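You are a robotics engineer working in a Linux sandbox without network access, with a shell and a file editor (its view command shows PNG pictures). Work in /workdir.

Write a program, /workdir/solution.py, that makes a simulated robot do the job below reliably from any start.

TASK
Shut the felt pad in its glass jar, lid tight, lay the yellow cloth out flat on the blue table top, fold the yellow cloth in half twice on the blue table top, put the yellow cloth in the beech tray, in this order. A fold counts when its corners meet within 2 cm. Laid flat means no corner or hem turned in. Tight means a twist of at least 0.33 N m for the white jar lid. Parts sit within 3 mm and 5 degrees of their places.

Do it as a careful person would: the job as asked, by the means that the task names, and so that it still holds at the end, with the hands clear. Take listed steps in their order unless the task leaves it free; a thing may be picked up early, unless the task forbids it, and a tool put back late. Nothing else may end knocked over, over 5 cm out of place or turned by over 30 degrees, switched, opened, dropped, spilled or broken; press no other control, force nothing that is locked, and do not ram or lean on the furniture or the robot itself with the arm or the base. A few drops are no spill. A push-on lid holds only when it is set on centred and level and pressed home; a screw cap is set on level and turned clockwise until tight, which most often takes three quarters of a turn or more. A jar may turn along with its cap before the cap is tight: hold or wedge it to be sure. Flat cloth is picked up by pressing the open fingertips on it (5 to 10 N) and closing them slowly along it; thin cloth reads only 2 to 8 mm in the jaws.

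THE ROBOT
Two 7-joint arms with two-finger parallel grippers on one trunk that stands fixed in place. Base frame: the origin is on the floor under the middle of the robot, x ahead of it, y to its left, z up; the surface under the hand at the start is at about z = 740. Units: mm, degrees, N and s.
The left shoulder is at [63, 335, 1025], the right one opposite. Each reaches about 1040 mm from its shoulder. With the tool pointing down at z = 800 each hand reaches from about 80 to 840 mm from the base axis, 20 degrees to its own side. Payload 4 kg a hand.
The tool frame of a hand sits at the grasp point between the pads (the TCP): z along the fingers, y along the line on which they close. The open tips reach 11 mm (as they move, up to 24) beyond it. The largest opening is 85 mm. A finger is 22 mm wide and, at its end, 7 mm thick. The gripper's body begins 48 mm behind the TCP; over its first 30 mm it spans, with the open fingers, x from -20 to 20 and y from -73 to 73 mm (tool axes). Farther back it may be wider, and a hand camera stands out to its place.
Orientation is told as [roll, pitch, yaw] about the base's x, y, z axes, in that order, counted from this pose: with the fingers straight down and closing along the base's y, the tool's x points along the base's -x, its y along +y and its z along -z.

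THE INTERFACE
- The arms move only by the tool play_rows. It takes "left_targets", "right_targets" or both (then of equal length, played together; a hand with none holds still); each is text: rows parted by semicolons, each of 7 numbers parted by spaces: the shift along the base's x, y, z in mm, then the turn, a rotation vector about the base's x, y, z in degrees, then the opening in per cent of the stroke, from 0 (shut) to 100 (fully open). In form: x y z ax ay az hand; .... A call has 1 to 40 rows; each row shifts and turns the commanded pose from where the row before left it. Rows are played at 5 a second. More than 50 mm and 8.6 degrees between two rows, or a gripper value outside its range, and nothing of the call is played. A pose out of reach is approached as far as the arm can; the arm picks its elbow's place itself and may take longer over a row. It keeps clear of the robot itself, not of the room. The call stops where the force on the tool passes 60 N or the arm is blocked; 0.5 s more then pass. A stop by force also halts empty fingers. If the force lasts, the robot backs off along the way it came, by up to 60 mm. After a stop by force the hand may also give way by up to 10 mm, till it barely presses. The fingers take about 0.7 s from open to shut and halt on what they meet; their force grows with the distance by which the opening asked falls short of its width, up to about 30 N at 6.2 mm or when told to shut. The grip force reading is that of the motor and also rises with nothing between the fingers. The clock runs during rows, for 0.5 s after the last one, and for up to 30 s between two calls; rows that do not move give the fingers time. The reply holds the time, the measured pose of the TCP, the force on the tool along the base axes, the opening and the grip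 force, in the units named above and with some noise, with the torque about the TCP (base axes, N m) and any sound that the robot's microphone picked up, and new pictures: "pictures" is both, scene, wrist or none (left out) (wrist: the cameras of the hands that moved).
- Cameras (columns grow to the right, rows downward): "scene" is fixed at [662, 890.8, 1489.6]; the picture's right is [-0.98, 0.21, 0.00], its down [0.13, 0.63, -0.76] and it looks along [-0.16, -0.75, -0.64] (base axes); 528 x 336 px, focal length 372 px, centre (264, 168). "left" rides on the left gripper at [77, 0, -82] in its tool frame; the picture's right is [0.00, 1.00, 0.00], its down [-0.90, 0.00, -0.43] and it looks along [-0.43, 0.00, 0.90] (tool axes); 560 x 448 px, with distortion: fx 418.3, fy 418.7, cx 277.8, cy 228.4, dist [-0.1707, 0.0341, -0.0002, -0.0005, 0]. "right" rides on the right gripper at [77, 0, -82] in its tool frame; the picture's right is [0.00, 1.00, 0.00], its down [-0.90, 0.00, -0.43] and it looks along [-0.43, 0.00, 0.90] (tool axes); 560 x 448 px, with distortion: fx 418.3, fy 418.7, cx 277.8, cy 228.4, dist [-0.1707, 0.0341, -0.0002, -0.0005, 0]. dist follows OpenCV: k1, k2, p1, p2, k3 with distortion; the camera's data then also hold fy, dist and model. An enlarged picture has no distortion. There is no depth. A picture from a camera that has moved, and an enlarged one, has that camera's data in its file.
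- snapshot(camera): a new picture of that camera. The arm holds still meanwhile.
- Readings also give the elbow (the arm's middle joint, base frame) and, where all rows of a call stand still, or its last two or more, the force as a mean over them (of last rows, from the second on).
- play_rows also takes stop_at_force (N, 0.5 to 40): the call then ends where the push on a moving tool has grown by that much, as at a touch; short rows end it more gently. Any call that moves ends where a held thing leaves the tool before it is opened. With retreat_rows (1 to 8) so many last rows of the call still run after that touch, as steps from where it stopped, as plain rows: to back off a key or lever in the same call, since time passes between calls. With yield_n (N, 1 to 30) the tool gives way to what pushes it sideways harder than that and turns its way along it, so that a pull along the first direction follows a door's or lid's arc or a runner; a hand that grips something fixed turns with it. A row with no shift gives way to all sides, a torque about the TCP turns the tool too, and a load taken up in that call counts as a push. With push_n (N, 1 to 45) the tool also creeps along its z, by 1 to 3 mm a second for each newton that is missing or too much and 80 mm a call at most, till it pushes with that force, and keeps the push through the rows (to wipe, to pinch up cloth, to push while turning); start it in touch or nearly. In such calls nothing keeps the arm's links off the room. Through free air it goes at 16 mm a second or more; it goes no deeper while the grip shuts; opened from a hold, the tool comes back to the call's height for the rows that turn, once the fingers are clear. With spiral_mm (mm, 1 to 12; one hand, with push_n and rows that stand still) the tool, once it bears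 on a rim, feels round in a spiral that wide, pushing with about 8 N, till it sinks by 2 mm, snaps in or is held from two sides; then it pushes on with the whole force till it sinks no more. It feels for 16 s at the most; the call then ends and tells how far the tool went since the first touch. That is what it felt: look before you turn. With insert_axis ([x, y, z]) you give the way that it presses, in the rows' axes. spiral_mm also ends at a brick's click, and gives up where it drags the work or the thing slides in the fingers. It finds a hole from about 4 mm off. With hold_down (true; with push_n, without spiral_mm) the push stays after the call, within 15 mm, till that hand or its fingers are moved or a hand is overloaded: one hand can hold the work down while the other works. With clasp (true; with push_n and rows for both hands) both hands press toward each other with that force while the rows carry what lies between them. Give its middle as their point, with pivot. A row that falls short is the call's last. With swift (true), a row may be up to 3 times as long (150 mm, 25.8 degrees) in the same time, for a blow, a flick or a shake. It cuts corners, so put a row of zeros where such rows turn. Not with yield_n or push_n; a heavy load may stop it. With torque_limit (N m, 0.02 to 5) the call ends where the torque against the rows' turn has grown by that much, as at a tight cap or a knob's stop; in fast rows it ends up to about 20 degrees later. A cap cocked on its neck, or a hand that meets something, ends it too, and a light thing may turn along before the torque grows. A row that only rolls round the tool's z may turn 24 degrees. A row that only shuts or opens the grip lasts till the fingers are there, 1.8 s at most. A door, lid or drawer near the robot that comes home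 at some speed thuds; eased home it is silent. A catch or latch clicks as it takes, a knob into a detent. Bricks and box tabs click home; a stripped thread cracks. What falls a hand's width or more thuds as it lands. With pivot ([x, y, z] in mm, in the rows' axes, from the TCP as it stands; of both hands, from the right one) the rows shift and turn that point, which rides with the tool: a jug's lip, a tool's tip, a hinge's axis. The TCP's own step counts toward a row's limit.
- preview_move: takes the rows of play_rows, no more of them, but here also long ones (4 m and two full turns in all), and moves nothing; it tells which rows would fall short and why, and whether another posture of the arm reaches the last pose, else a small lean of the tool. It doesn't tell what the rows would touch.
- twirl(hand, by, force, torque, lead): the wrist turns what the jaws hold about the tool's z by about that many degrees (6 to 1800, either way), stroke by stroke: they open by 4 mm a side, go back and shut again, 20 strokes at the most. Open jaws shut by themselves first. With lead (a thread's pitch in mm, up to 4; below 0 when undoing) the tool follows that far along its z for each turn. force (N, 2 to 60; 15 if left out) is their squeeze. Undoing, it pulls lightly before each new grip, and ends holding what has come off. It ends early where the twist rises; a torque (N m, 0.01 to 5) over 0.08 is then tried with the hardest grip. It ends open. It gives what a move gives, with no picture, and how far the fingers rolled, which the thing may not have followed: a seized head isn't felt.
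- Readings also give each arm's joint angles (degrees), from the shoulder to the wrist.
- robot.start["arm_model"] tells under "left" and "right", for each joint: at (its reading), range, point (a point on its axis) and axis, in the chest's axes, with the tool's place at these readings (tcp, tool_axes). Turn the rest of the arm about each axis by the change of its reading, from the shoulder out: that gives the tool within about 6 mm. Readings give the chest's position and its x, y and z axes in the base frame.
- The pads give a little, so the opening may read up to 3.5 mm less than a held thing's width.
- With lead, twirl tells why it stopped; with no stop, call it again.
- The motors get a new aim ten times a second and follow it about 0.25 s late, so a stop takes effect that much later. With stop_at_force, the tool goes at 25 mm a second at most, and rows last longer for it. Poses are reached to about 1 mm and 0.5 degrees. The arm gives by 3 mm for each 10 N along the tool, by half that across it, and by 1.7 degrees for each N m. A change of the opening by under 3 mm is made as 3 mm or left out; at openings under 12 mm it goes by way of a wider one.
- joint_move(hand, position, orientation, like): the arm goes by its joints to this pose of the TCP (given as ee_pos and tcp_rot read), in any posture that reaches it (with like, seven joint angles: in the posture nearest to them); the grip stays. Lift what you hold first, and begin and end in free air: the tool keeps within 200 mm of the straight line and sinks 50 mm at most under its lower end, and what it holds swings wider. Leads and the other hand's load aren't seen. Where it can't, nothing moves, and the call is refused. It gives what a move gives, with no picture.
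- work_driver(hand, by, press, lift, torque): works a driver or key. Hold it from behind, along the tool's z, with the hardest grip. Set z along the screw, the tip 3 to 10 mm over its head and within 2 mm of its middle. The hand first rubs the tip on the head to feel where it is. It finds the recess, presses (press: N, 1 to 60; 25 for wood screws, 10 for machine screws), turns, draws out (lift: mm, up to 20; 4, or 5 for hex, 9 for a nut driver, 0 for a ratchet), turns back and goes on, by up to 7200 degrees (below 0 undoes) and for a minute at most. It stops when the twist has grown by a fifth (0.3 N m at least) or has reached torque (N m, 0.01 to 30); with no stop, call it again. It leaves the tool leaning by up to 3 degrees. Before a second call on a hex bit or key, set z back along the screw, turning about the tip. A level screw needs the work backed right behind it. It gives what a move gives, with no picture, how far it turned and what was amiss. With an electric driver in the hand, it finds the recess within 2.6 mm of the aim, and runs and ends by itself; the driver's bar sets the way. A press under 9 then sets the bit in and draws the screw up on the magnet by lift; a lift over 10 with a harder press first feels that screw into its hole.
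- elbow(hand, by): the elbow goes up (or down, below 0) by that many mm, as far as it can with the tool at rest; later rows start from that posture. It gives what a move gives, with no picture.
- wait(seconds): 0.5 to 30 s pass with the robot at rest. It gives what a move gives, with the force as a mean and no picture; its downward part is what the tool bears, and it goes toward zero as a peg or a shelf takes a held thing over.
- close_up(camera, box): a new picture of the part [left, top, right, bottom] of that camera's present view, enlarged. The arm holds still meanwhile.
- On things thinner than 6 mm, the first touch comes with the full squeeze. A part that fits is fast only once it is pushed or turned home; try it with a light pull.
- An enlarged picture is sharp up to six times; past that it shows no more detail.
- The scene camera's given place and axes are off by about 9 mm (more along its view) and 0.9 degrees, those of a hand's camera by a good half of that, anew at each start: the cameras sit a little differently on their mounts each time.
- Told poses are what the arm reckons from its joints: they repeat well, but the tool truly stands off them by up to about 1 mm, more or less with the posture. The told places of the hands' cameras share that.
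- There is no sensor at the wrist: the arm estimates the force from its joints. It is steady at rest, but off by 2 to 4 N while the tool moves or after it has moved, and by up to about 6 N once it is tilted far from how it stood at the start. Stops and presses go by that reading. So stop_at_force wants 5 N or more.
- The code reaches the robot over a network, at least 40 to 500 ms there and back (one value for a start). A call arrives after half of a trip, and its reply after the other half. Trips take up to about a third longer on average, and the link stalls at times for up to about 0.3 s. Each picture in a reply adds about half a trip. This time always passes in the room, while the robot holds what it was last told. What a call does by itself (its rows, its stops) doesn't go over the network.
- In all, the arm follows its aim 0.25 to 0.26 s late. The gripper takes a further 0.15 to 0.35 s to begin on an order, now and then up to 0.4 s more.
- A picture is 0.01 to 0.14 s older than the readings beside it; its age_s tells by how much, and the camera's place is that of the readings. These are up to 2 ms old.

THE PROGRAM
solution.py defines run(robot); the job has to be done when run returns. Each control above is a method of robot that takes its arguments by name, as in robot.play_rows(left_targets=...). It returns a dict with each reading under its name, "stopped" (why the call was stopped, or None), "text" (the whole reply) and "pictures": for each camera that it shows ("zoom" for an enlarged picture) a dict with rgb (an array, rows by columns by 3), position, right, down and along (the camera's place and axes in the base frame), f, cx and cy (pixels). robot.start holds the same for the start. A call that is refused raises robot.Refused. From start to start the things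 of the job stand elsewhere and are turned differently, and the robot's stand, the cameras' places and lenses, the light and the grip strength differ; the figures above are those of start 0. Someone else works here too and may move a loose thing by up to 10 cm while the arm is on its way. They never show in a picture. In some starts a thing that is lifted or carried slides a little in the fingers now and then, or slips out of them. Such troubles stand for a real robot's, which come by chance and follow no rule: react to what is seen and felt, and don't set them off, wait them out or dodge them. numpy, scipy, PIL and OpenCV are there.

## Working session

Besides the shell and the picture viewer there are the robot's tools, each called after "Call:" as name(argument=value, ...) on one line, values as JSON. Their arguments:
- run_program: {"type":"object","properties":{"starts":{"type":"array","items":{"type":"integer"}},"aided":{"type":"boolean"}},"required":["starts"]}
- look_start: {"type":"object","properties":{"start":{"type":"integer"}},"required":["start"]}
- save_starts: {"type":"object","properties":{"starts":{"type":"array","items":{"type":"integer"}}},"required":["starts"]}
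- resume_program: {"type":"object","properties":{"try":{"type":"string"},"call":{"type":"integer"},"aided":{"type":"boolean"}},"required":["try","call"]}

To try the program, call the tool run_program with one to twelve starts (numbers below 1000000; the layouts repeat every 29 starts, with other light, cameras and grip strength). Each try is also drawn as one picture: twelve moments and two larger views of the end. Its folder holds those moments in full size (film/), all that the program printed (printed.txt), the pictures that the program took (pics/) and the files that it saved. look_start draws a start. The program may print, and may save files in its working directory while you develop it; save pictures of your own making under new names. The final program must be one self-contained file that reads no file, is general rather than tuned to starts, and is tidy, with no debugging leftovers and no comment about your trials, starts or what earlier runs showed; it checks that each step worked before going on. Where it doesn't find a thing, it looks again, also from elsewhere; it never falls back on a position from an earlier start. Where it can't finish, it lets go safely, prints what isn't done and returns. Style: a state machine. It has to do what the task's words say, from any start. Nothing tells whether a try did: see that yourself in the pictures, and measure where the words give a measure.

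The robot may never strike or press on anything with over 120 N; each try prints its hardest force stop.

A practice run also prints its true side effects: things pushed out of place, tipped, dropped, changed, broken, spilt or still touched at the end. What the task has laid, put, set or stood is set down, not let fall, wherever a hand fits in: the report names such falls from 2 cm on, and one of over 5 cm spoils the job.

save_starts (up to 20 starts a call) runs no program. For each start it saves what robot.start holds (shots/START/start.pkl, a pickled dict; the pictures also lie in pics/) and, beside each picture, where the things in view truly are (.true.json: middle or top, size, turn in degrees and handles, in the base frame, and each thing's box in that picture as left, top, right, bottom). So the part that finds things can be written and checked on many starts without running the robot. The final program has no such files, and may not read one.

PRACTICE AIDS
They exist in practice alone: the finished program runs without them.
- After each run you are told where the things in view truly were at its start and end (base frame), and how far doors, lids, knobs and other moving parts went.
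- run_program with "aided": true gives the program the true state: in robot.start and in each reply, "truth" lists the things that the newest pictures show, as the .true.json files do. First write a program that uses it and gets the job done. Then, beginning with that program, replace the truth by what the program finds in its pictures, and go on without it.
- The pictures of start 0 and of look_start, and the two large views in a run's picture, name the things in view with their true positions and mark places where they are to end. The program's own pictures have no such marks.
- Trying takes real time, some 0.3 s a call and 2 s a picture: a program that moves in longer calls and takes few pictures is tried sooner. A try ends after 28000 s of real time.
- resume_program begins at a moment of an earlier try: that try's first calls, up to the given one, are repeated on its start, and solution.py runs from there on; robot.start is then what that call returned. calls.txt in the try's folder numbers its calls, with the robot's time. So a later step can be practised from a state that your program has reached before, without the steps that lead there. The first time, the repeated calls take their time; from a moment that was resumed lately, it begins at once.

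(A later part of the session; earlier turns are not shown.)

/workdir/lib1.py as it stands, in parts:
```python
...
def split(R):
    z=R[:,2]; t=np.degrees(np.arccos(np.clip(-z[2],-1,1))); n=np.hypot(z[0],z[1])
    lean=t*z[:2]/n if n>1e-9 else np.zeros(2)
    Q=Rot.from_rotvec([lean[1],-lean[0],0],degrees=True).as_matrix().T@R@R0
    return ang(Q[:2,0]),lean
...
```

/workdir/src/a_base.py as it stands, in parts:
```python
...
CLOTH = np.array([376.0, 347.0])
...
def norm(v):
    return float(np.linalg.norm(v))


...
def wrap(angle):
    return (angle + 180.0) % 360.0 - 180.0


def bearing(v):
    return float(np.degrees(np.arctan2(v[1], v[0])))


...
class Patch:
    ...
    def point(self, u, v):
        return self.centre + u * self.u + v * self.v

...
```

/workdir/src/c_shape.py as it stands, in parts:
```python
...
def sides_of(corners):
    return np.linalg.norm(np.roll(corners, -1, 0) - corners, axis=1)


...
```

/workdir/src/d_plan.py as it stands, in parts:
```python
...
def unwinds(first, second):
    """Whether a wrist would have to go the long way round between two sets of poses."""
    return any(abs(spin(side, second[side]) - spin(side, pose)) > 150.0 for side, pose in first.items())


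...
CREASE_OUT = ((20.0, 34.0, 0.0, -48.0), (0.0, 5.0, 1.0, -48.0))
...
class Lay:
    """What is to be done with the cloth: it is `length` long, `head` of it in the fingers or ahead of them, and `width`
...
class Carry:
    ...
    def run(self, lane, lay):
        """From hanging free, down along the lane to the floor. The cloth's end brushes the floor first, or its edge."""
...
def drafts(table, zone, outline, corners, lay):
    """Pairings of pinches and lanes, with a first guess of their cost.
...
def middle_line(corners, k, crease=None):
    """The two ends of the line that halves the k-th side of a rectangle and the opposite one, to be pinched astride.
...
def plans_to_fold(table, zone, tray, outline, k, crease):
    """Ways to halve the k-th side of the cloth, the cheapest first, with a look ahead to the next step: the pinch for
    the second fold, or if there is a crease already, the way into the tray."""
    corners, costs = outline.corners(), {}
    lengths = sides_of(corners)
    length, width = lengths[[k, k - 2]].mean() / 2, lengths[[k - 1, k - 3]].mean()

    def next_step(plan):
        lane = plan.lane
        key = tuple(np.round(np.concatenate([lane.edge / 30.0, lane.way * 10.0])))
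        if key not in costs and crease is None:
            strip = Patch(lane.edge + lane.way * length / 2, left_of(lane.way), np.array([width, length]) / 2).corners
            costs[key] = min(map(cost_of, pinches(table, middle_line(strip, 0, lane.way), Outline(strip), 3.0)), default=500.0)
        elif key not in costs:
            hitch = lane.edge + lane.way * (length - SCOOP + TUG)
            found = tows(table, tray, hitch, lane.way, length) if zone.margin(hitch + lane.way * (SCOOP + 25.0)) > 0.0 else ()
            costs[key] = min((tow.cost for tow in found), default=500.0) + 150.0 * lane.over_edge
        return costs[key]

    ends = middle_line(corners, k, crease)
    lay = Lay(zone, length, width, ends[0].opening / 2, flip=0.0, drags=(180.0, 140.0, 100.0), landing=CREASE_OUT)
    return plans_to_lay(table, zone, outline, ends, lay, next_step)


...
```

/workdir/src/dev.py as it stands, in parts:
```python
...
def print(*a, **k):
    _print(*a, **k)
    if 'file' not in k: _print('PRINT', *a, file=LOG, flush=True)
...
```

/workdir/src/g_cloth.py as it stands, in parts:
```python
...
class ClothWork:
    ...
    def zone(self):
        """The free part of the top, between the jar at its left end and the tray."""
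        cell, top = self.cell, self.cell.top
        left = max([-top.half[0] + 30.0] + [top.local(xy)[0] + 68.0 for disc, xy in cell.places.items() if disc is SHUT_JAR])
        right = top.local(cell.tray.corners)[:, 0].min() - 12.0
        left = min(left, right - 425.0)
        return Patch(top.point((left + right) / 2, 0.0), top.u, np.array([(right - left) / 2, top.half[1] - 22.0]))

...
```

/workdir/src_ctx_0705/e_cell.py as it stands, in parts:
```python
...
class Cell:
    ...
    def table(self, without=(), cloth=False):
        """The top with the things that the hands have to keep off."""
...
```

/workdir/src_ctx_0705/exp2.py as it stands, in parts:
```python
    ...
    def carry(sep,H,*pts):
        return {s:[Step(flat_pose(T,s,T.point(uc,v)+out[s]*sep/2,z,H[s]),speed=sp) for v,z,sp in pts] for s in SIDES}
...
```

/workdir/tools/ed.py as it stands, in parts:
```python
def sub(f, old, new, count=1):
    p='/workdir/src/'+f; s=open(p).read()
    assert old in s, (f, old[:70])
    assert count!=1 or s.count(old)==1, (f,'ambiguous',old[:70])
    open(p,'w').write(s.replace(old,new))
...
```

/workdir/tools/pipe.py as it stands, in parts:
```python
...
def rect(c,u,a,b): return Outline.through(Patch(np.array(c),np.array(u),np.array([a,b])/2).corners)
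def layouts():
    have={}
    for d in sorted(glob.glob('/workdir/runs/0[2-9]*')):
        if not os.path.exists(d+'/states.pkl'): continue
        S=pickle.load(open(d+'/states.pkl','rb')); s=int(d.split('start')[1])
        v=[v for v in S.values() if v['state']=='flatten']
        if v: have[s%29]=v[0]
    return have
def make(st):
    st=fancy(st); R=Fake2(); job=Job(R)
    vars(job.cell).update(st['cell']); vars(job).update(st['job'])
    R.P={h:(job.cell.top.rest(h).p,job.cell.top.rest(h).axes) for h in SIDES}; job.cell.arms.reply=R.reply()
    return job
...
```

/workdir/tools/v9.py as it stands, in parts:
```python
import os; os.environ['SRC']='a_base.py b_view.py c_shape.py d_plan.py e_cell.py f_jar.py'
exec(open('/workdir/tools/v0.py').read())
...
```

```bash
cd /workdir && cat src/g_cloth.py
```

```text
# ---------------------------------------------------------------- the cloth

PRESS = 15.0
PEEKAT = lambda cloth, tag: None


def is_flat(outline):
    """Whether the outline is that of the whole cloth, with no corner or hem turned in."""
    corners = outline.corners()
    rim = [xy for k in range(4) for xy in np.linspace(corners[k - 1], corners[k], 9)]
    return bool(outline.whole and outline.share > 0.99 and np.abs(sides_of(corners) - np.tile(CLOTH, 2) - 1.5).max() < 10.0
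                and min(outline.depth(xy) for xy in rim) > -7.0)


@dataclass
class Fold:
    """Folded cloth: the way that its last crease faces, and on which sides of that (1 is left) its own corners lie."""
    crease: np.ndarray
    sides: tuple

    def stacks(self, corners):
        """Which of these four corners of the outline are those where the cloth's own corners meet."""
        return [int((corners @ (side * left_of(self.crease) - self.crease)).argmax()) for side in self.sides]

    def miss(self, outline):
        """Roughly by how much the corners miss each other, told by their tips and by the area that the cloth covers."""
        corners, layers = outline.corners(), 4 / len(self.sides)
        return max(600.0 * abs(outline.share * layers - 1.015), *(outline.stagger(corners[k]) for k in self.stacks(corners)))


def dog_ears(outline):
    """The corners that are turned in, of a cloth that lies almost flat."""
    corners = outline.corners()
    ways = [unit(unit(corners[k - 1] - corners[k]) + unit(corners[k - 3] - corners[k])) for k in range(4)]
    return [Corner(xy, left_of(inward), inward, inset=0.0, exact=True) for xy, inward in zip(corners, ways)
            if outline.share > 0.9 and outline.depth(xy) < -5.5]


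def edge_corner(outline, index, sense, chord):
    along = unit(outline.way(index, sense) + chord)
    return Corner(outline.points[index], along, sense * left_of(along))


def tip_corner(outline, index):
    inward = turned(outline.way(index, 1), outline.angle(index) / 2)
    return Corner(outline.points[index], turned(inward, 45.0), turned(inward, -45.0), 45.0)


def spreading_choices(outline, table, trail):
    """Pairs of places to take a crumpled cloth by, with their worth and whether the cloth is slack between them.
    Best are the two ends of a whole edge, next a square corner and a point far along its edge, last any two tips.
    What trailed in the last lay hung free, so its corners are true ones, and single."""
    points, count = outline.points, len(outline.points)
    tips = [i for i in outline.tips() if table.margin(points[i]) > 0.0]
    square = {i: np.exp(-((outline.angle(i) - 90.0) / 22.0) ** 2) for i in tips}
    fresh = {i: np.clip(1.0 - ((points[i] - points) @ trail).max() / 220.0, 0.0, 1.0) if trail is not None else 0.0 for i in tips}
    for i in tips:
        fresh[i] = max(fresh[i], np.clip((cdist(points[[i]], points).max() - norm(CLOTH) + 16.0) / 10.0, 0.0, 1.0))
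    for i, j in itertools.permutations(tips, 2):
        chord, arc = points[j] - points[i], outline.stretch(i, 1, 0.0, 2.0 * ((j - i) % count))
        bow = np.abs((arc - points[i]) @ left_of(unit(chord))).max()
        if CLOTH[1] - 55.0 < norm(chord) < CLOTH[0] + 14.0 and bow < 45.0:
            keen = np.interp(outline.share, [0.6, 0.85], [1.0, 2.5])
            short = np.abs(CLOTH - 5.0 - norm(chord)).min()
            worth = 2.4 + square[i] + square[j] + keen * (0.7 * (fresh[i] + fresh[j]) - short / 60.0) - bow / 50.0
            yield worth, [edge_corner(outline, i, 1, unit(chord)), edge_corner(outline, j, -1, -unit(chord))], False
    for i, sense in itertools.product(tips, (1, -1)):
        end = (i + sense * int(outline.straight(i, sense) / 2)) % count
        length = norm(points[end] - points[i])
        flap = np.radians(np.clip(2.0 * outline.angle(end) - 180.0, 1.0, 90.0))
        length = min(length, CLOTH[1]) - 15.0 - max(0.0, min((CLOTH.mean() - length) * np.cos(flap), HEM / np.tan(flap)))
        if length > 150.0 and outline.share < 0.8:
            far = (i + sense * int(length / 2)) % count
            chord = unit(points[far] - points[i])
            yield (square[i] * (0.8 + 1.5 * length / CLOTH[0] + fresh[i]),
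                   [edge_corner(outline, i, sense, chord), edge_corner(outline, far, -sense, -chord)], False)
    for i, j in itertools.combinations(tips, 2):
        apart = norm(points[i] - points[j])
        if 175.0 < apart < 400.0:
            worth = 0.3 + 0.3 * (square[i] + square[j]) + 0.4 * (square[i] * fresh[i] + square[j] * fresh[j])
            yield worth, [tip_corner(outline, i), tip_corner(outline, j)], True


class ClothWork:
    """Pinches the cloth up, lets it hang, and lays it down again: flat, folded, or in the tray."""

    def __init__(self, cell):
        self.cell, self.arms = cell, cell.arms
        self.chance = np.random.default_rng(1)
        self.trail = None
        self.shares = []
        self.folded = self.expected = None
        self.deeper = 0.0

    def zone(self):
        """The free part of the top, between the jar at its left end and the tray."""
        cell, top = self.cell, self.cell.top
        left = max([-top.half[0] + 30.0] + [top.local(xy)[0] + 68.0 for disc, xy in cell.places.items() if disc is SHUT_JAR])
        right = top.local(cell.tray.corners)[:, 0].min() - 12.0
        left = min(left, right - 425.0)
        return Patch(top.point((left + right) / 2, 0.0), top.u, np.array([(right - left) / 2, top.half[1] - 22.0]))

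    @cached_property
    def edge_costs(self):
        return edge_costs(self.cell.table(), self.zone())

    def look(self, level=TOP + 2.0):
        cell = self.cell
        near = next(xy for xy in (self.expected, cell.outline and cell.outline.middle, self.zone().centre) if xy is not None)
        self.expected = None
        return cell.look_at_cloth(near, level, closely=bool(self.folded))

    def rehearse(self, route):
        """Whether the robot itself finds that the hands can go from rest along this route, and back."""
        cell, top = self.cell, self.cell.top
        cell.retire()
        return self.arms.can_play({side: top.way(side, self.arms.pose(side), first.raised(70.0), PINCH)
                                   + [Step(poses[side]) for poses in route] + top.way(side, route[-1][side], top.rest(side))[:2]
                                   for side, first in route[0].items()})

    def pick(self, plans):
        """The first of the plans that passes its rehearsal, or None. No way to take the cloth up is tried over twice."""
        tried = []
        for plan in itertools.islice(plans, 40):
            if tried.count(id(plan.lift)) < 2 and len(tried) < 8:
                tried.append(id(plan.lift))
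                if self.rehearse([plan.carry.holds, *plan.lift, *plan.run]):
                    return plan
        return None

    def plan(self, outline, corners, lay):
        """The best way to lay the cloth. Unless that is to leave it flat, its trailing edge has to be handy for the next."""
        def onward(plan):
            cost = np.interp(bearing(-plan.lane.way), *self.edge_costs, period=360.0)
            return cost * plan.flipped if lay.whole else 0.5 * max(0.0, cost - 220.0)

        return self.pick(plans_to_lay(self.cell.table(), self.zone(), outline, corners, lay, onward))

    def set_on(self, poses, gap):
        """Takes the hands to just above these poses on the cloth."""
        if not self.cell.travel({side: pose.raised(70.0) for side, pose in poses.items()}, gap):
            raise Trouble("the hands can't get to the cloth")
        self.arms.go({side: [Step(pose.raised(12.0), speed=150.0)] for side, pose in poses.items()}, tolerance=12.0)

    def press(self, holds, force=8.0):
        """Presses the open fingertips down on the cloth. Returns the reading that stands for this force."""
        arms = self.arms
        free = {side: arms.force(side)[2] for side in holds}
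        push = force + float(np.clip(max(free.values()), 0.0, 5.0)) * (force > 9.0)
        for rows in (9, 4, 4):
            arms.play({side: [Step(rows=rows)] for side in holds}, push_n=push, insert_axis=DOWN)
            if all(arms.force(side)[2] > min(push - 1.5, free[side] + force - 2.5) for side in holds):
                break
        return push

    def gather(self, holds, force=8.0):
        """Presses the open fingertips on the cloth and closes them along it, which raises a ridge between them."""
        arms = self.arms
        push = self.press(holds, force) + 1.0
        arms.play({side: [Step(hold.gathered(arms.pose(side), 14.0), 14.0, rows=6, ramp=True), Step(rows=2)]
                   for side, hold in holds.items()}, push_n=push, insert_axis=DOWN)
        PEEKAT(self, 'half')
        return push

    def clamp(self, sides, push=0.0):
        """Shuts the fingers on the ridge: as the hand eases off the top, or with a push that keeps all layers in."""
        arms = self.arms
        if push:
            arms.play({side: [Step(gap=0.0), Step(rows=3)] for side in sides}, push_n=push, insert_axis=DOWN)
            self.squeeze(sides, push_n=push, insert_axis=DOWN)
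        else:
            arms.play({side: [Step(gap=0.0), Step(arms.pose(side).raised(5.0), rows=3), Step(rows=2)] for side in sides})
        self.squeeze(sides)
        PEEKAT(self, 'shut')

    def squeeze(self, sides, **pushing):
        """The fingers halt on bunched cloth, which then gives way; they are eased and shut again till they are firm."""
        arms = self.arms
        for _ in range(2 if pushing else 3):
            slack = [side for side in sides if arms.grip(side) < 17.0]
            if slack:
                arms.play({side: [Step(gap=max(4.0, arms.gap(side) + 1.0)), Step(gap=0.0),
                                  Step(rows=3) if pushing else Step(arms.pose(side).raised(1.5), rows=2)] for side in slack}, **pushing)

    def pinch(self, holds):
        """Takes hold of the cloth; several layers are pressed harder, and till the fingers are shut."""
        corner = next(iter(holds.values())).corner
        self.set_on(holds, corner.opening)
        push = self.gather(holds, PRESS if corner.layered else 8.0)
        self.clamp(holds, push * corner.layered)
        self.deeper = 0.0 if self.holds_all(holds) else (self.deeper + 5.0) % 15.0
        if not self.holds_all(holds):
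            self.release({side: -hold.closing for side, hold in holds.items()})
            raise Trouble("the fingers caught no cloth")
        if corner.single and any(self.arms.gap(side) > 3.1 for side in holds):
            low = {side: self.arms.pose(side) for side in holds}
            self.follow([{side: pose.raised(35.0) for side, pose in low.items()}], 80.0)
            self.squeeze(holds)
            if any(self.arms.gap(side) > 3.1 for side in holds):
                self.follow([low], 80.0)
                self.release({side: -hold.closing for side, hold in holds.items()})
                raise Trouble("the fingers caught more than the top layer")

    def holds_all(self, holds):
        return all(self.arms.gap(side) > 1.2 for side in holds)

    def follow(self, route, speed):
        """Goes along a route with the cloth; a hand that loses it on the way goes on all the same."""
        ways = {side: [Step(poses[side], speed=speed) for poses in route] for side in route[0]}
        for _ in range(3):
            stopped = self.arms.play(ways)
            if not stopped:
                return
            if "left the tool" not in stopped:
                break
            side = next(iter(ways))
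            gaps = [norm(step.pose.p - self.arms.pose(side).p) for step in ways[side] if step.pose]
            ways = {side: way[int(np.argmin(gaps)):] for side, way in ways.items()}
        raise Trouble(stopped)

    def release(self, outward, opening=PINCH, strokes=None):
        """Opens the fingers on the top with the inner one still, so that the outer one strokes the hem out."""
        arms = self.arms
        arms.play({side: [Step(rows=4)] for side in outward}, push_n=4.0, insert_axis=DOWN)
        shrunk = tip_length(0.0) - tip_length(opening)
        arms.play({side: [Step(arms.pose(side).shifted(at(way * opening / 2, 0.0) + shrunk * arms.pose(side).axes[:, 2]),
                               opening, rows=6, ramp=True), Step(rows=2)] for side, way in outward.items()},
                  push_n=4.0, insert_axis=DOWN)
        PEEKAT(self, 'opened')
        if strokes:
            arms.play({side: [Step(arms.pose(side).shifted(at(shift, 0.0)), speed=30.0), Step(rows=1)] for side, shift in strokes.items()},
                      push_n=6.0, insert_axis=DOWN)
        arms.play({side: [Step(arms.pose(side).raised(70.0), speed=150.0)] for side in outward})

    def slip_off(self, sides):
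        """Opens leaning fingers a little, the lower one staying where it is, and draws them back off the fold."""
        ways = {}
        for side in sides:
            pose = self.arms.pose(side)
            opened = pose.shifted(pose.axes[:, 1] * np.sign(pose.axes[2, 1]) * 10.0)
            clear = opened.shifted(-50.0 * pose.axes[:, 2])
            ways[side] = [Step(opened, 24.0, rows=4, ramp=True), Step(rows=2), Step(clear, speed=50.0), Step(clear.raised(50.0))]
        self.arms.play(ways)
        PEEKAT(self, 'opened')

    def stretch(self, plan):
        """Moves the hands apart till the cloth is taut between them; returns the way down for that span."""
        carry, lay, arms = plan.carry, plan.lay, self.arms
        height = TOP + lay.tail + 70.0
        wide = replace(carry, spread=lay.span / carry.span)
        out = np.diff([carry.points(plan.hub)["left"], wide.points(plan.hub)["left"]], axis=0)[0]
        leans = wide.poses(wide.points(plan.hub), height)
        self.follow([{side: leans[side].shifted(at(out * k, 0.0)) for side, k in zip(SIDES, (-1, 1))}], 200.0)
        arms.play({side: [Step(leans[side], speed=20.0)] for side in SIDES}, stop_at_force=5.0)
        tips = [arms.pose(side).p + arms.pose(side).axes @ carry.holds[side].tip for side in SIDES]
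        carry.spread = (norm(tips[0] - tips[1]) - 4.0) / carry.span
        lanes = [plan.lane, *sorted((lane for lane in lay.lanes(carry.table) if lane.way @ plan.lane.way > 0.9),
                                    key=lambda lane: norm(lane.edge - plan.lane.edge))]
        shifts = np.outer([0.0, 1.0, -1.0], unit(out) * (lay.span - carry.span * carry.spread) / 2)
        runs = (carry.run(replace(lane, start=lane.start + shift, edge=lane.edge + shift), lay) for lane in lanes for shift in shifts)
        return next(filter(self.can_follow, itertools.islice(filter(None, runs), 5)), None) or self.narrowed(plan)

    def narrowed(self, plan):
        """The plan's own way down, with the hands drawn together to the span that the cloth allows."""
        inward = turned(plan.carry.holds["right"].point - plan.carry.middle, plan.carry.turn) * (plan.wide.spread - plan.carry.spread)
        run = [{"left": poses["left"].shifted(at(inward, 0.0)), "right": poses["right"].shifted(at(-inward, 0.0))} for poses in plan.run]
        if not self.can_follow(run):
            raise Trouble("the cloth can't be laid at this span")
        return run

    def can_follow(self, route):
        return self.arms.can_play({side: [Step(poses[side]) for poses in route] for side in route[0]})

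    def lay_down(self, plan):
        """Takes the cloth up and lays it out along the plan's lane."""
        carry, lane = plan.carry, plan.lane
        self.pinch(carry.holds)
        self.folded = None
        self.follow(plan.lift, 220.0)
        run = self.stretch(plan) if plan.lay.span > carry.span > 0.0 else plan.run
        if plan.lay.whole and not lane.over_edge:
            detour = carry.iron(plan.hub, lane, plan.lay)
            if detour and self.can_follow(detour):
                self.follow(detour, 160.0)
        self.follow(run[:1], 180.0)
        self.arms.call("wait", seconds=0.8)
        PEEKAT(self, 'hung')
        self.follow(run[1:4], 110.0 if plan.lay.folding else 160.0)
        PEEKAT(self, 'glide')
        if plan.lay.whole and MODE['pics']:
            self.follow(run[4:-1], 60.0)
            PEEKAT(self, 'back')
            self.follow(run[-1:], 60.0)
        else:
            self.follow(run[4:], 60.0)
        PEEKAT(self, 'landed')
        if plan.lay.folding:
            self.slip_off(carry.holds)
        else:
            strokes = {side: 15.0 * lane.way + 10.0 * unit(turned(hold.point - carry.middle, carry.turn))
                       for side, hold in carry.holds.items()}
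            self.release({side: -turned(hold.closing, carry.turn) for side, hold in carry.holds.items()},
                         PINCH, plan.lay.whole and strokes)
        self.trail, self.expected = lane.way, lane.edge + lane.way * plan.lay.length / 2

    def touch(self, corner, outline, shift):
        """Presses shut fingertips on the cloth at a corner, with a hand that can then go by `shift`. Returns it, or None."""
        for holds in sorted(pinches(self.cell.table(), [corner], outline, 1.0), key=cost_of):
            (side, hold), = holds.items()
            shut = hold.gathered(hold, 0.0)
            if self.rehearse([{side: shut}, {side: shut.shifted(at(shift, 0.0))}]):
                self.set_on({side: shut}, 0.0)
                self.press(holds)
                return side
        return None

    def sweep(self, corners, outline):
        """Opens the fingers on the cloth at each of the corners, so that the outer one strokes a dog-ear out."""
        for corner in corners:
            side = self.touch(corner, outline, -35.0 * corner.inward)
            if side:
                self.release({side: -corner.inward}, 70.0)

    def slide(self, outline):
        """Draws the cloth to the middle of the zone, with a fingertip at its leading edge. Tells whether that was done."""
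        shift = self.zone().point(0.0, 20.0) - outline.middle
        way = unit(shift)
        front = outline.points[(units(outline.points - outline.middle) @ way).argmax()]
        side = norm(shift) > 40.0 and self.touch(Corner(front, left_of(way), -way, inset=0.0, outer=-20.0, exact=True), outline, shift)
        if side:
            goal = self.arms.pose(side).shifted(at(shift, 0.0))
            self.arms.play({side: [Step(goal, speed=60.0), Step(goal.raised(70.0), speed=150.0)]})
            self.expected = outline.middle + shift
        return bool(side)

    def lay_best(self, outline, choices, deeper=0.0):
        """Lays the cloth out by the best of these choices, taking it so much further in. Tells whether there was a way."""
        zone, plans = self.zone(), []
        for worth, corners, slack in sorted(choices, key=lambda choice: -choice[0])[:14]:
            if plans and (len(plans) > 2 or worth < max(plan[0] for plan in plans)):
                break
            apart = norm(corners[0].point - corners[1].point)
            whole = apart > CLOTH[1] - (60.0 if outline.share > 0.55 else 28.0) and not slack
            outer = (14.0 if whole and outline.share > 0.7 else 7.0) + 1.4 * deeper
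            corners = [replace(corner, inset=corner.inset + deeper, outer=outer) for corner in corners]
            for span in (370.0, 290.0) if slack else (TAUT, 0.0) if whole else (0.0,):
                lay = whole_lay(zone, corners, span) if whole else Lay(
                    zone, CLOTH[0], min(max(apart, span) + 70.0, 390.0), outer + HEM - 7.0, span, 0.3 if slack else 1.0)
                plan = self.plan(outline, corners, lay)
                if plan:
                    plans.append((worth - plan.cost / 130.0, plan))
                    break
        if plans:
            self.lay_down(max(plans)[1])
        return bool(plans)

    def spread_out(self, outline):
        """One round of opening the cloth up. After a round that gained nothing it is taken further in, where the fingers
        get only its top layer; after several, it is shaken up by one tip."""
        self.shares.append(outline.share)
        near_misses = sum(share > 0.85 for share in self.shares)
        idle = [len(self.shares) > n and max(self.shares[-n:]) < min(self.shares[-n - 1] + 0.04, 0.8) for n in (1, 4)]
        whim = 2.5 if near_misses > 3 and outline.share > 0.85 else 0.3
        choices = [(worth + self.chance.uniform(0.0, whim if worth > 2.6 else 0.3), corners, slack)
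                   for worth, corners, slack in spreading_choices(outline, self.cell.table(), self.trail)]
        if near_misses > 8 or idle[1] or not self.lay_best(outline, choices, self.deeper or 12.0 * idle[0]):
            self.drag(outline, self.chance.permutation(outline.tips()), self.deeper)

    def unfold(self, outline, attempt):
        """Opens the cloth again by the top layer of the side that is opposite the last crease.
        A lower ridge takes fewer layers; if none takes just one, any will do."""
        corners = outline.corners()
        stacks = corners[self.folded.stacks(corners)]
        how = dict(opening=(42.0, 35.0, 42.0, PINCH)[min(attempt, 3)], single=attempt < 3)
        ends = max((side_corners(corners, k) for k in range(4)), key=lambda ends: ends[0].inward @ self.folded.crease)
        self.shares.clear()
        if not self.lay_best(outline, [(0.0, [replace(end, **how) for end in ends], False)], 8.0 + 5.0 * attempt % 15.0):
            self.drag(outline, sorted(outline.tips(), key=lambda i: cdist(outline.points[[i]], stacks).min()), 14.0, **how)

    def drag(self, outline, tips, deeper, **how):
        """Lifts the cloth with one hand by the first of these tips that can be had, and lays it along the front."""
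        table, zone = self.cell.table(), self.zone()
        front = Patch(zone.point(0.0, -50.0), zone.u, zone.half - [0.0, 50.0])
        self.shares.clear()
        for index in tips:
            corner = tip_corner(outline, index)
            corner = replace(corner, inset=corner.inset + deeper, outer=corner.outer + deeper, **how)
            plan = table.margin(corner.point) > -25.0 and self.plan(outline, [corner], Lay(front, CLOTH[0], 200.0, fussy=0.2))
            if plan:
                return self.lay_down(plan)
        raise Trouble("no part of the cloth can be pinched")

    def shove(self, outline):
        """Takes the tip of the heap that lies nearest to the small things over to the heap's far side."""
        cell = self.cell
        things = np.array(list(cell.places.values()))
        zone = self.zone()
        back = Patch(zone.point(zone.half[0] - 120.0, 60.0), zone.u, np.array([120.0, zone.half[1] - 60.0]))
        for index in sorted(outline.tips(), key=lambda i: cdist(outline.points[i:i + 1], things).min()):
            corners = [tip_corner(outline, index)]
            plan = self.pick(plans_to_lay(cell.table(), zone, outline, corners, Lay(back, 200.0, 150.0, fussy=0.2)))
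            if plan:
                return self.lay_down(plan)
        raise Trouble("the cloth can't be got out of the way")

    def fold(self, outline):
        """Lifts the cloth by both ends of its middle line, so that the halves hang evenly, and lays it down so.
        The lower half takes the longer way round the fingers, so it is given a little more. Tells whether there was a way."""
        crease = self.folded.crease if self.folded else None
        plans = [plans_to_fold(self.cell.table(), self.zone(), self.cell.tray, outline, k, crease) for k in range(1 if self.folded else 2)]
        plan = self.pick(heapq.merge(*plans))
        if plan is None:
            return False
        way, turn = plan.lane.way, plan.carry.turn
        more = at(turned(-way, -turn), 0.0)
        plan.carry.holds = {side: hold.shifted(more * (7.0 if hold.corner.loose else 3.0)) for side, hold in plan.carry.holds.items()}
        self.lay_down(plan)
        self.folded = Fold(way, (1, -1) if crease is None else (np.sign(-turned(crease, turn) @ left_of(way)),))
        return True

    def tow(self, outline, tows_from):
        """Takes the folded cloth by its last crease and draws it along. Tells whether there was a way."""
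        for holds, route, way in routes_to_tow(self.cell.table(), outline, self.folded.crease, tows_from)[:6]:
            if self.rehearse([holds, *route]):
                self.pinch(holds)
                self.follow(route[:-1], 130.0)
                self.follow(route[-1:], 60.0)
                self.release(dict.fromkeys(holds, way), 34.0)
                self.folded.crease, self.expected = way, next(iter(route[-1].values())).p[:2] - 55.0 * way
                return True
        return False
```

```bash
cd /workdir && cat src/h_job.py src/exp20.py; cat tools/pipe.py
```

```text
# ---------------------------------------------------------------- the job

class Job:
    """The state machine. Each state does one step, checks it, and names the next state."""

    TRIES = {"begin": 3, "search": 8, "calibrate": 4, "stand_jar": 8, "free_things": 4, "pad": 8, "lid": 8, "tighten": 5,
             "park": 4, "flatten": 110, "second_fold": 20, "stow": 24, "check": 12, "unfold": 20}

    def __init__(self, robot):
        self.cell = Cell(robot)
        self.cloth = ClothWork(self.cell)
        self.jar = None
        self.calibrated = []
        self.swept = self.tugged = False
        self.unfoldings = 0
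        self.tries = dict.fromkeys(self.TRIES, 0)
        self.to_do = ["the pad is not in the jar", "the lid is not tight", "the cloth has not lain flat",
                      "the cloth is not folded twice", "the cloth is not in the tray"]

    def run(self, state="begin"):
        while state and self.tries[state] < self.TRIES[state]:
            self.tries[state] += 1
            try:
                state = getattr(self, state)()
            except Trouble as trouble:
                print(f"{state}: {trouble}")
                self.make_safe()
                state = self.after_trouble(state)
        self.make_safe()
        print("Not done: " + "; ".join(self.to_do) if self.to_do else "The job is done.")

    def make_safe(self):
        try:
            self.cell.let_go()
        except Trouble as trouble:
            print(f"letting go: {trouble}")

    def after_trouble(self, state):
        if state in ("calibrate", "stand_jar", "free_things", "pad", "lid", "tighten", "park"):
            return "search"
        if self.unfoldings > 5 or not self.cloth.folded and state in ("second_fold", "stow", "check", "unfold"):
            self.cloth.folded, self.unfoldings = None, 0
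            return "flatten"
        return state

    def done(self, text):
        if text in self.to_do:
            self.to_do.remove(text)

    def begin(self):
        self.cell.find_top()
        for side in sorted(SIDES, key=lambda side: -abs(self.cell.top.rest(side).heading)):
            self.cell.arms.swing(side, self.cell.top.rest(side))
        self.cell.find_top()
        return "search"

    def search(self):
        cell = self.cell
        shut = SHUT_JAR in cell.places
        if not cell.search((SHUT_JAR,) if shut else (JAR, PAD, LID)):
            if not cell.tray or not cell.outline or not cell.places:
                raise Trouble("not all the things show")
            return "free_things"
        self.jar = self.jar or JarWork(cell)
        if shut:
            return "tighten" if "the lid is not tight" in self.to_do else "park"
        return "calibrate" if not self.calibrated else "stand_jar"

    def calibrate(self):
        side = OTHER[self.jar.hand] if self.calibrated else self.jar.hand
        self.cell.calibrate(side, known=bool(self.calibrated))
        self.calibrated.append(side)
        return "pad" if len(self.calibrated) == 2 else "stand_jar"

    def stand_jar(self):
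        if not self.jar.stand_jar(JAR):
            return "free_things"
        return "pad" if len(self.calibrated) == 2 else "calibrate"

    def free_things(self):
        outline = self.cloth.look()
        self.cloth.shove(outline)
        return "search"

    def pad(self):
        if not self.jar.pad_is_in():
            if not self.jar.fetch(PAD):
                return "free_things"
            self.jar.put_pad_in()
            return "pad"
        self.done("the pad is not in the jar")
        del self.cell.places[PAD]
        return "lid"

    def lid(self):
        if not self.jar.fetch(LID):
            return "free_things"
        self.jar.screw_lid_on()
        return "tighten"

    def tighten(self):
        if not self.jar.stand_jar(SHUT_JAR):
            return "free_things"
        if not self.jar.tighten(0.6 if self.tries["tighten"] < 3 else 0.48):
            return "tighten"
        self.done("the lid is not tight")
        return "park"

    def park(self):
        return "flatten" if self.jar.park() else "free_things"

    def flatten(self):
        outline = self.cloth.look()
        if is_flat(outline) and self.cell.top.margin(outline.points) > 0.0:
            self.done("the cloth has not lain flat")
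            if self.cloth.fold(outline):
                return "second_fold"
            if self.cloth.slide(outline):
                return "flatten"
        elif dog_ears(outline) and not self.swept:
            self.swept = True
            self.cloth.sweep(dog_ears(outline), outline)
            return "flatten"
        self.swept = False
        self.cloth.spread_out(outline)
        return "flatten"

    def second_fold(self):
        outline = self.cloth.look(TOP + 3.0)
        if self.cloth.folded.miss(outline) > 15.0:
            return "unfold"
        if not self.cloth.fold(outline):
            return "second_fold" if self.cloth.slide(outline) else "unfold"
        self.tugged = False
        return "stow"

    def stow(self):
        self.cell.look_at_tray()
        outline = self.cloth.look(TOP + 5.0)
        if self.cloth.folded.miss(outline) > 21.0:
            return "unfold"
        if self.cloth.tow(outline, partial(tows, self.cell.top, self.cell.tray)):
            return "check"
        if self.tugged or not self.cloth.tow(outline, tugs):
            return "unfold"
        self.tugged = True
        return "stow"

    def unfold(self):
        self.unfoldings += 1
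        self.cloth.unfold(self.cloth.look(TOP + 4.0) if self.unfoldings > 1 else self.cell.outline, self.unfoldings - 1)
        self.unfoldings = 0
        return "flatten"

    def check(self):
        outline = self.cloth.look(TRAY_FLOOR + 5.0)
        if self.cell.tray.margin(outline.points) < 6.0 or self.cloth.folded.miss(outline) > 18.0:
            return "unfold"
        self.done("the cloth is not folded twice")
        self.done("the cloth is not in the tray")
        return None


def run(robot):
    Job(robot).run()

STOP = lambda name, clock: name in ('flatten', 'unfold') and clock > 1120
MODE = dict(tags=(), pics=(), name='')
LEAN = 20.0 if START % 2 else -99.0
def PEEKAT(c, tag):
    A = c.arms
    if tag not in MODE['tags'] + MODE['pics']: return
    if tag in MODE['pics']:
        ims = [SPY.snapshot(camera=s)['pictures'][s]['rgb'][:, :, ::-1] for s in SIDES]
        cv2.imwrite(f'my_{SPY.n:03d}_{tag}_{MODE["name"]}.png', np.vstack(ims))
    else: SPY.snapshot(camera='scene')
    log('   now', tag, *[f"{s[0]} {A.gap(s)}/{A.grip(s):.0f}" for s in SIDES], tcloth())
VARIANTS = dict(A=((33., 60., 0., 36.), (41., 30., 0., 36.), (68., 6., 1., 36.), (13., 5., PINCH, 0.)),
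                B=((33., 60., 0., 0.), (41., 30., 0., 0.), (68., 6., 1., 0.), (13., 5., PINCH, 0.)))
COUNT = [START // 2]
def _variant(job):
    global HEM_OUT
    MODE['v'] = 'AB'[COUNT[0] % 2]; HEM_OUT = VARIANTS[MODE['v']]
hook(Job, 'flatten', before=_variant); hook(Job, 'unfold', before=_variant)
def _lay(c, p):
    if p.lay.whole:
        COUNT[0] += 1; log('  VARIANT', MODE['v'])
        MODE.update(tags=(), pics=('back',) if c.cell.outline.share > 0.6 else (), name=MODE['v'])
    elif p.lay.folding: MODE.update(tags=('shut', 'hung', 'landed') if c.folded else ('hung', 'landed'), pics=(), name='f')
    else: MODE.update(tags=(), pics=())
hook(ClothWork, 'lay_down', before=_lay)
hook(ClothWork, 'tow', before=lambda *a: MODE.update(tags=('half', 'shut', 'opened'), pics=(), name='st'))
hook(ClothWork, 'sweep', before=lambda *a: MODE.update(tags=(), pics=()))
_miss = Fold.miss
def _true_miss(self, o):
    who = sys._getframe(1).f_code.co_name
    if who not in ('second_fold', 'stow', 'check'): return _miss(self, o)
    q = np.array(SPY.truth['yellow cloth']['own_corners'], float); D = np.sort(cdist(q, q)[np.triu_indices(4, 1)])
    return 99. if who == 'check' or (D[1] > 22 if who == 'second_fold' else D[-1] > 45) else 0.
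Fold.miss = _true_miss
# ideal kinematic run-through per layout
import sys,glob,pickle,os
A=sys.argv[1:]
sys.argv=['x']; exec(open('/workdir/tools/fake.py').read().split("if __name__")[0])
class Fake2(Fake):
    def reply(s):
        r=Fake.reply(s)
        for h in SIDES: r[h+'_grasp_force']=30.
        return r
def rect(c,u,a,b): return Outline.through(Patch(np.array(c),np.array(u),np.array([a,b])/2).corners)
def layouts():
    have={}
    for d in sorted(glob.glob('/workdir/runs/0[2-9]*')):
        if not os.path.exists(d+'/states.pkl'): continue
        S=pickle.load(open(d+'/states.pkl','rb')); s=int(d.split('start')[1])
        v=[v for v in S.values() if v['state']=='flatten']
        if v: have[s%29]=v[0]
    return have
def make(st):
    st=fancy(st); R=Fake2(); job=Job(R)
    vars(job.cell).update(st['cell']); vars(job).update(st['job'])
    R.P={h:(job.cell.top.rest(h).p,job.cell.top.rest(h).axes) for h in SIDES}; job.cell.arms.reply=R.reply()
    return job
def one(k,st,flip):
    job=make(st); c=job.cloth; T=job.cell.top; Z=c.zone(); P=[]; f=c.lay_down; c.lay_down=lambda p:(P.append(p),f(p)); out=[f'{k:2d} z{2*Z.half[0]:.0f}']
    dims=CLOTH[::-1] if flip else CLOTH
    O=rect(Z.point(0,-15),T.u,*dims); c.trail=T.v; t=time.time()

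    I=[]; g=Carry.iron
    def spy(*a): r=g(*a); I.append(len(r)); return r
    Carry.iron=spy
    def tell(): p=P[-1]; out.append(f"[{'I%d '%I.pop() if I else ''}{p.carry.span:.0f} t{p.carry.turn:.0f}{'f'*p.flipped} w{wrap(bearing(p.lane.way)-bearing(T.u)):.0f} c{p.cost:.0f} @{T.local(p.lane.edge).astype(int)}]"); return p
    try:
        # far hem tucked: needs two lays
        O=rect(Z.point(0,-15),T.u,*dims)
        for i in range(0):
            job.cell.outline=O; c.spread_out(O); p=tell()
            w=CLOTH.sum()-p.lay.length
            if not p.flipped and (p.lane.over_edge or i and abs(p.carry.turn)<10): O=rect(p.lane.edge+p.lane.way*p.lay.length/2,left_of(p.lane.way),w,p.lay.length); break
            O=rect(p.lane.edge+p.lane.way*(p.lay.length/2+13),left_of(p.lane.way),w,p.lay.length-26)
        out.append('F1')
        if not c.fold(O): return out+['NOFOLD1']
        p=tell(); O=rect(p.lane.edge+p.lane.way*p.lay.length/2,left_of(p.lane.way),p.lay.width,p.lay.length)
        if not c.fold(O): return out+['NOFOLD2']
        p=tell(); out.append('tilt '+str([int(norm(h.lean)) for h in p.carry.holds.values()])); O=rect(p.lane.edge+p.lane.way*p.lay.length/2,left_of(p.lane.way),p.lay.width,p.lay.length)
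        direct=len(routes_to_tow(job.cell.table(),O,c.folded.crease,partial(tows,T,job.cell.tray)))
        out.append(f'direct {direct}')
        if c.tow(O,tugs): O=Outline(O.points+p.lane.way*TUG)
        else: out.append('notug')
        out.append('stow' if c.tow(O,partial(tows,T,job.cell.tray)) else 'NOSTOW')
    except Trouble as e: out.append('TROUBLE '+str(e))
    Carry.iron=g
    return out+[f'{time.time()-t:.0f}s']
if __name__=='__main__':
    L=layouts()
    from multiprocessing import Pool
    with Pool(2) as pool:
        for o in pool.starmap(one,[(k,L[k],k%2) for k in sorted(L) if not A or str(k) in A]): print(' '.join(o))
```

```bash
cd /workdir && python - <<'E'
import sys; sys.path.insert(0,'/workdir/tools')
from ed import *
sub('d_plan.py',"drags=(180.0, 140.0, 100.0), landing=CREASE_OUT)","drags=(180.0, 140.0, 100.0, 60.0, 30.0), landing=CREASE_OUT)")
E
tools/b.sh dev.py exp20.py; time python tools/pipe.py 10 15 16 24 22 4; cat /tmp/t1.py; python tools/lay.py
```

```text
2354 solution.py
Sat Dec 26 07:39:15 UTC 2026
 4 z532 F1 [325 t-90f w-90 c130 @[-167  -17]] [160 t0 w0 c182 @[-246 -111]] tilt [24, 0] direct 4 stow 16s
10 z459 F1 NOFOLD1
15 z507 F1 [354 t90f w-90 c233 @[-70  19]] [146 t-0 w0 c209 @[-205    0]] tilt [0, 32] direct 8 stow 9s
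16 z488 F1 [325 t90f w-90 c243 @[-78 -21]] [160 t-0 w0 c172 @[-212  -57]] tilt [0, 23] direct 12 stow 9s
22 z437 F1 [325 t-68 w-68 c194 @[-206   29]] [160 t-23 w0 c185 @[-294 -116]] tilt [48, 0] direct 4 stow 9s
24 z434 F1 [325 t90 w-90 c239 @[-132  -21]] [160 t0 w0 c197 @[-292  -57]] tilt [0, 24] direct 12 stow 9s
import sys; sys.argv=['x']; exec(open('/workdir/tools/fake.py').read().split("if __name__")[0])
for name,r,state,job,O,R in cases(['068_start120','068_start140','068_start132','068_start127']):
    if state=='flatten' and is_flat(O):
        c=job.cloth; T=job.cell.top; seen=set()
        plans=heapq.merge(*[plans_to_fold(job.cell.table(),c.zone(),job.cell.tray,O,k,None) for k in range(2)])
        print(name,r['n'],T.local(O.middle))
        for p in itertools.islice(plans,60):
            w=round(wrap(bearing(p.lane.way)-bearing(T.u)))
            if w in seen: continue
            seen.add(w)
            print('   c%.0f t%.0f w%d over %d edge'%(p.cost,p.carry.turn,w,p.lane.over_edge),T.local(p.lane.edge).round(),'pinch %.0f'%cost_of(p.carry.holds),[(s[0],int(x.lean@p.lane.way),int(x.lean@left_of(p.lane.way)),int(x.cost)) for s,x in p.run[-1].items()])
0 centre [596.  12.] v 0 zone u [-391.  135.] tray [319. -24.] 28 shoulders [-324. -532.] [ 346. -533.] jar [array([-459., -192.])]
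1 centre [647. -89.] v 1 zone u [-394.  148.] tray [285. -84.] 0 shoulders [-430. -580.] [ 240. -587.] jar [array([-462., -160.])]
2 centre [700. -88.] v 0 zone u [-394.  136.] tray [312.  53.] 22 shoulders [-421. -639.] [ 249. -636.] jar [array([-462., -194.])]
3 centre [ 701. -139.] v 0 zone u [-394.  162.] tray [315.  32.] 82 shoulders [-474. -638.] [ 196. -638.] jar [array([-462., -193.])]
4 centre [ 498. -490.] v -45 zone u [-387.  145.] tray [295.  67.] 84 shoulders [-275. -892.] [ 198. -417.] jar [array([-455., -188.])]
5 centre [604.  16.] v 0 zone u [-396.  138.] tray [320.  -8.] 63 shoulders [-319. -541.] [ 351. -541.] jar [array([-464.,  145.])]
6 centre [ 655. -138.] v 0 zone u [-401.  144.] tray [307. -23.] 13 shoulders [-470. -595.] [ 200. -591.] jar [array([-469., -197.])]
7 centre [500. -41.] v 0 zone u [-394.   71.] tray [215. -79.] 87 shoulders [-376. -437.] [ 294. -436.] jar [array([-462., -192.])]
8 centre [644. -42.] v 0 zone u [-401.   40.] tray [220.  50.] 25 shoulders [-381. -578.] [ 288. -584.] jar [array([-469., -197.])]
9 centre [551.  11.] v 0 zone u [-393.  127.] tray [300.  31.] 71 shoulders [-324. -488.] [ 346. -489.] jar [array([-461., -194.])]
10 centre [560. 505.] v 45 zone u [-402.   56.] tray [242.  -1.] 59 shoulders [-231. -471.] [ 243. -945.] jar [array([-470., -197.])]
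11 centre [ 435. -559.] v -45 zone u [-398.  115.] tray [282. -69.] 15 shoulders [-371. -894.] [ 104. -421.] jar [array([-466., -195.])]
12 centre [705. -32.] v 0 zone u [-401.  138.] tray [313. -13.] 21 shoulders [-369. -641.] [ 301. -643.] jar [array([-469., -200.])]
13 centre [653. -82.] v 0 zone u [-390.   61.] tray [218.  37.] 80 shoulders [-416. -590.] [ 254. -590.] jar [array([-458., -196.])]
14 centre [697.   3.] v 0 zone u [-393.  144.] tray [293.  35.] 6 shoulders [-337. -632.] [ 333. -637.] jar [array([-461., -197.])]
15 centre [590. 471.] v 45 zone u [-390.  117.] tray [277.  54.] 79 shoulders [-276. -469.] [ 198. -942.] jar [array([-458., -189.])]
16 centre [593. 478.] v 45 zone u [-393.   95.] tray [254. -18.] 79 shoulders [-277. -474.] [ 193. -952.] jar [array([-461., -192.])]
17 centre [648.  16.] v 0 zone u [-402.   62.] tray [224. -23.] 12 shoulders [-316. -587.] [ 354. -584.] jar [array([-470., -197.])]
18 centre [703. -40.] v 0 zone u [-394.   63.] tray [251. -31.] 34 shoulders [-377. -639.] [ 293. -641.] jar [array([-462., -195.])]
19 centre [500. -38.] v 0 zone u [-393.   58.] tray [227. -21.] 16 shoulders [-374. -436.] [ 296. -437.] jar [array([-461.,  167.])]
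20 centre [496. -42.] v 0 zone u [-391.  143.] tray [287.  65.] 87 shoulders [-377. -434.] [ 293. -433.] jar [array([-459.,  169.])]
21 centre [503. -47.] v 0 zone u [-409.  123.] tray [278.   9.] 81 shoulders [-383. -439.] [ 287. -441.] jar [array([-477.,  178.])]
22 centre [ 575. -560.] v -45 zone u [-394.   42.] tray [206. -40.] 13 shoulders [-273. -994.] [ 202. -521.] jar [array([-462., -193.])]
23 centre [649. -84.] v -1 zone u [-393.   56.] tray [222. -27.] 76 shoulders [-414. -590.] [ 256. -584.] jar [array([-461., -195.])]
24 centre [630. 432.] v 45 zone u [-392.   41.] tray [200.   3.] 79 shoulders [-333. -469.] [ 141. -944.] jar [array([-460., -192.])]
25 centre [604. -34.] v 0 zone u [-406.   78.] tray [266.  11.] 56 shoulders [-373. -539.] [ 297. -543.] jar [array([-474., -196.])]
26 centre [650. -92.] v 0 zone u [-395.  132.] tray [305.  31.] 71 shoulders [-427. -587.] [ 243. -587.] jar [array([-463., -196.])]
27 centre [597. -34.] v 0 zone u [-398.  177.] tray [339.  20.] 12 shoulders [-367. -536.] [ 303. -533.] jar [array([-466.,  163.])]
28 no state [700.0, 10.0, 740.0] 90.0
real	0m27.176s
user	0m49.719s
sys	0m1.647s
```

```bash
cd /workdir && cat > /tmp/t2.py <<'E'
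import sys; sys.argv=['x']; exec(open('/workdir/tools/pipe.py').read().split("if __name__=='__main__':\n    L=")[0])
L=layouts()
for k in (10,):
    job=make(L[k]); c=job.cloth; T=job.cell.top; Z=c.zone()
    O=rect(Z.point(0,-15),T.u,*CLOTH); table=job.cell.table()
    for kk in range(2):
        corners=O.corners(); lengths=sides_of(corners)
        length, width = lengths[[kk, kk - 2]].mean() / 2, lengths[[kk - 1, kk - 3]].mean()
        ends=middle_line(corners,kk,None)
        lay=Lay(Z,length,width,25,flip=0.,drags=(180.,140.,100.,60.,30.),landing=CREASE_OUT)
        D=sorted(drafts(table,Z,O,ends,lay)); print(kk,length,width,len(D))
        import collections
        S=collections.defaultdict(list)
        for i,p in enumerate(D):
            w=round(wrap(bearing(p.lane.way)-bearing(T.u)))
            if w in(90,): S[w].append('-'); continue
            lift=p.carry.lift(p.hub,lay); run=lift and p.carry.run(p.lane,lay)
            S[w].append('L' if not lift else 'R' if not run else 'U' if unwinds(lift[-1],run[0]) else 'p' if max(x.lean@p.lane.way for x in run[-1].values())>-20 else f'({i}:{p.cost:.0f} d{norm(p.lane.edge-p.lane.start):.0f})')
        for w in S: print(w,''.join(S[w])[:300])
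E
time python /tmp/t2.py
```

```text
0 188.00000000000006 347.0 0
1 173.5 376.0000000000001 0
real	0m0.498s
user	0m0.660s
sys	0m0.040s
```

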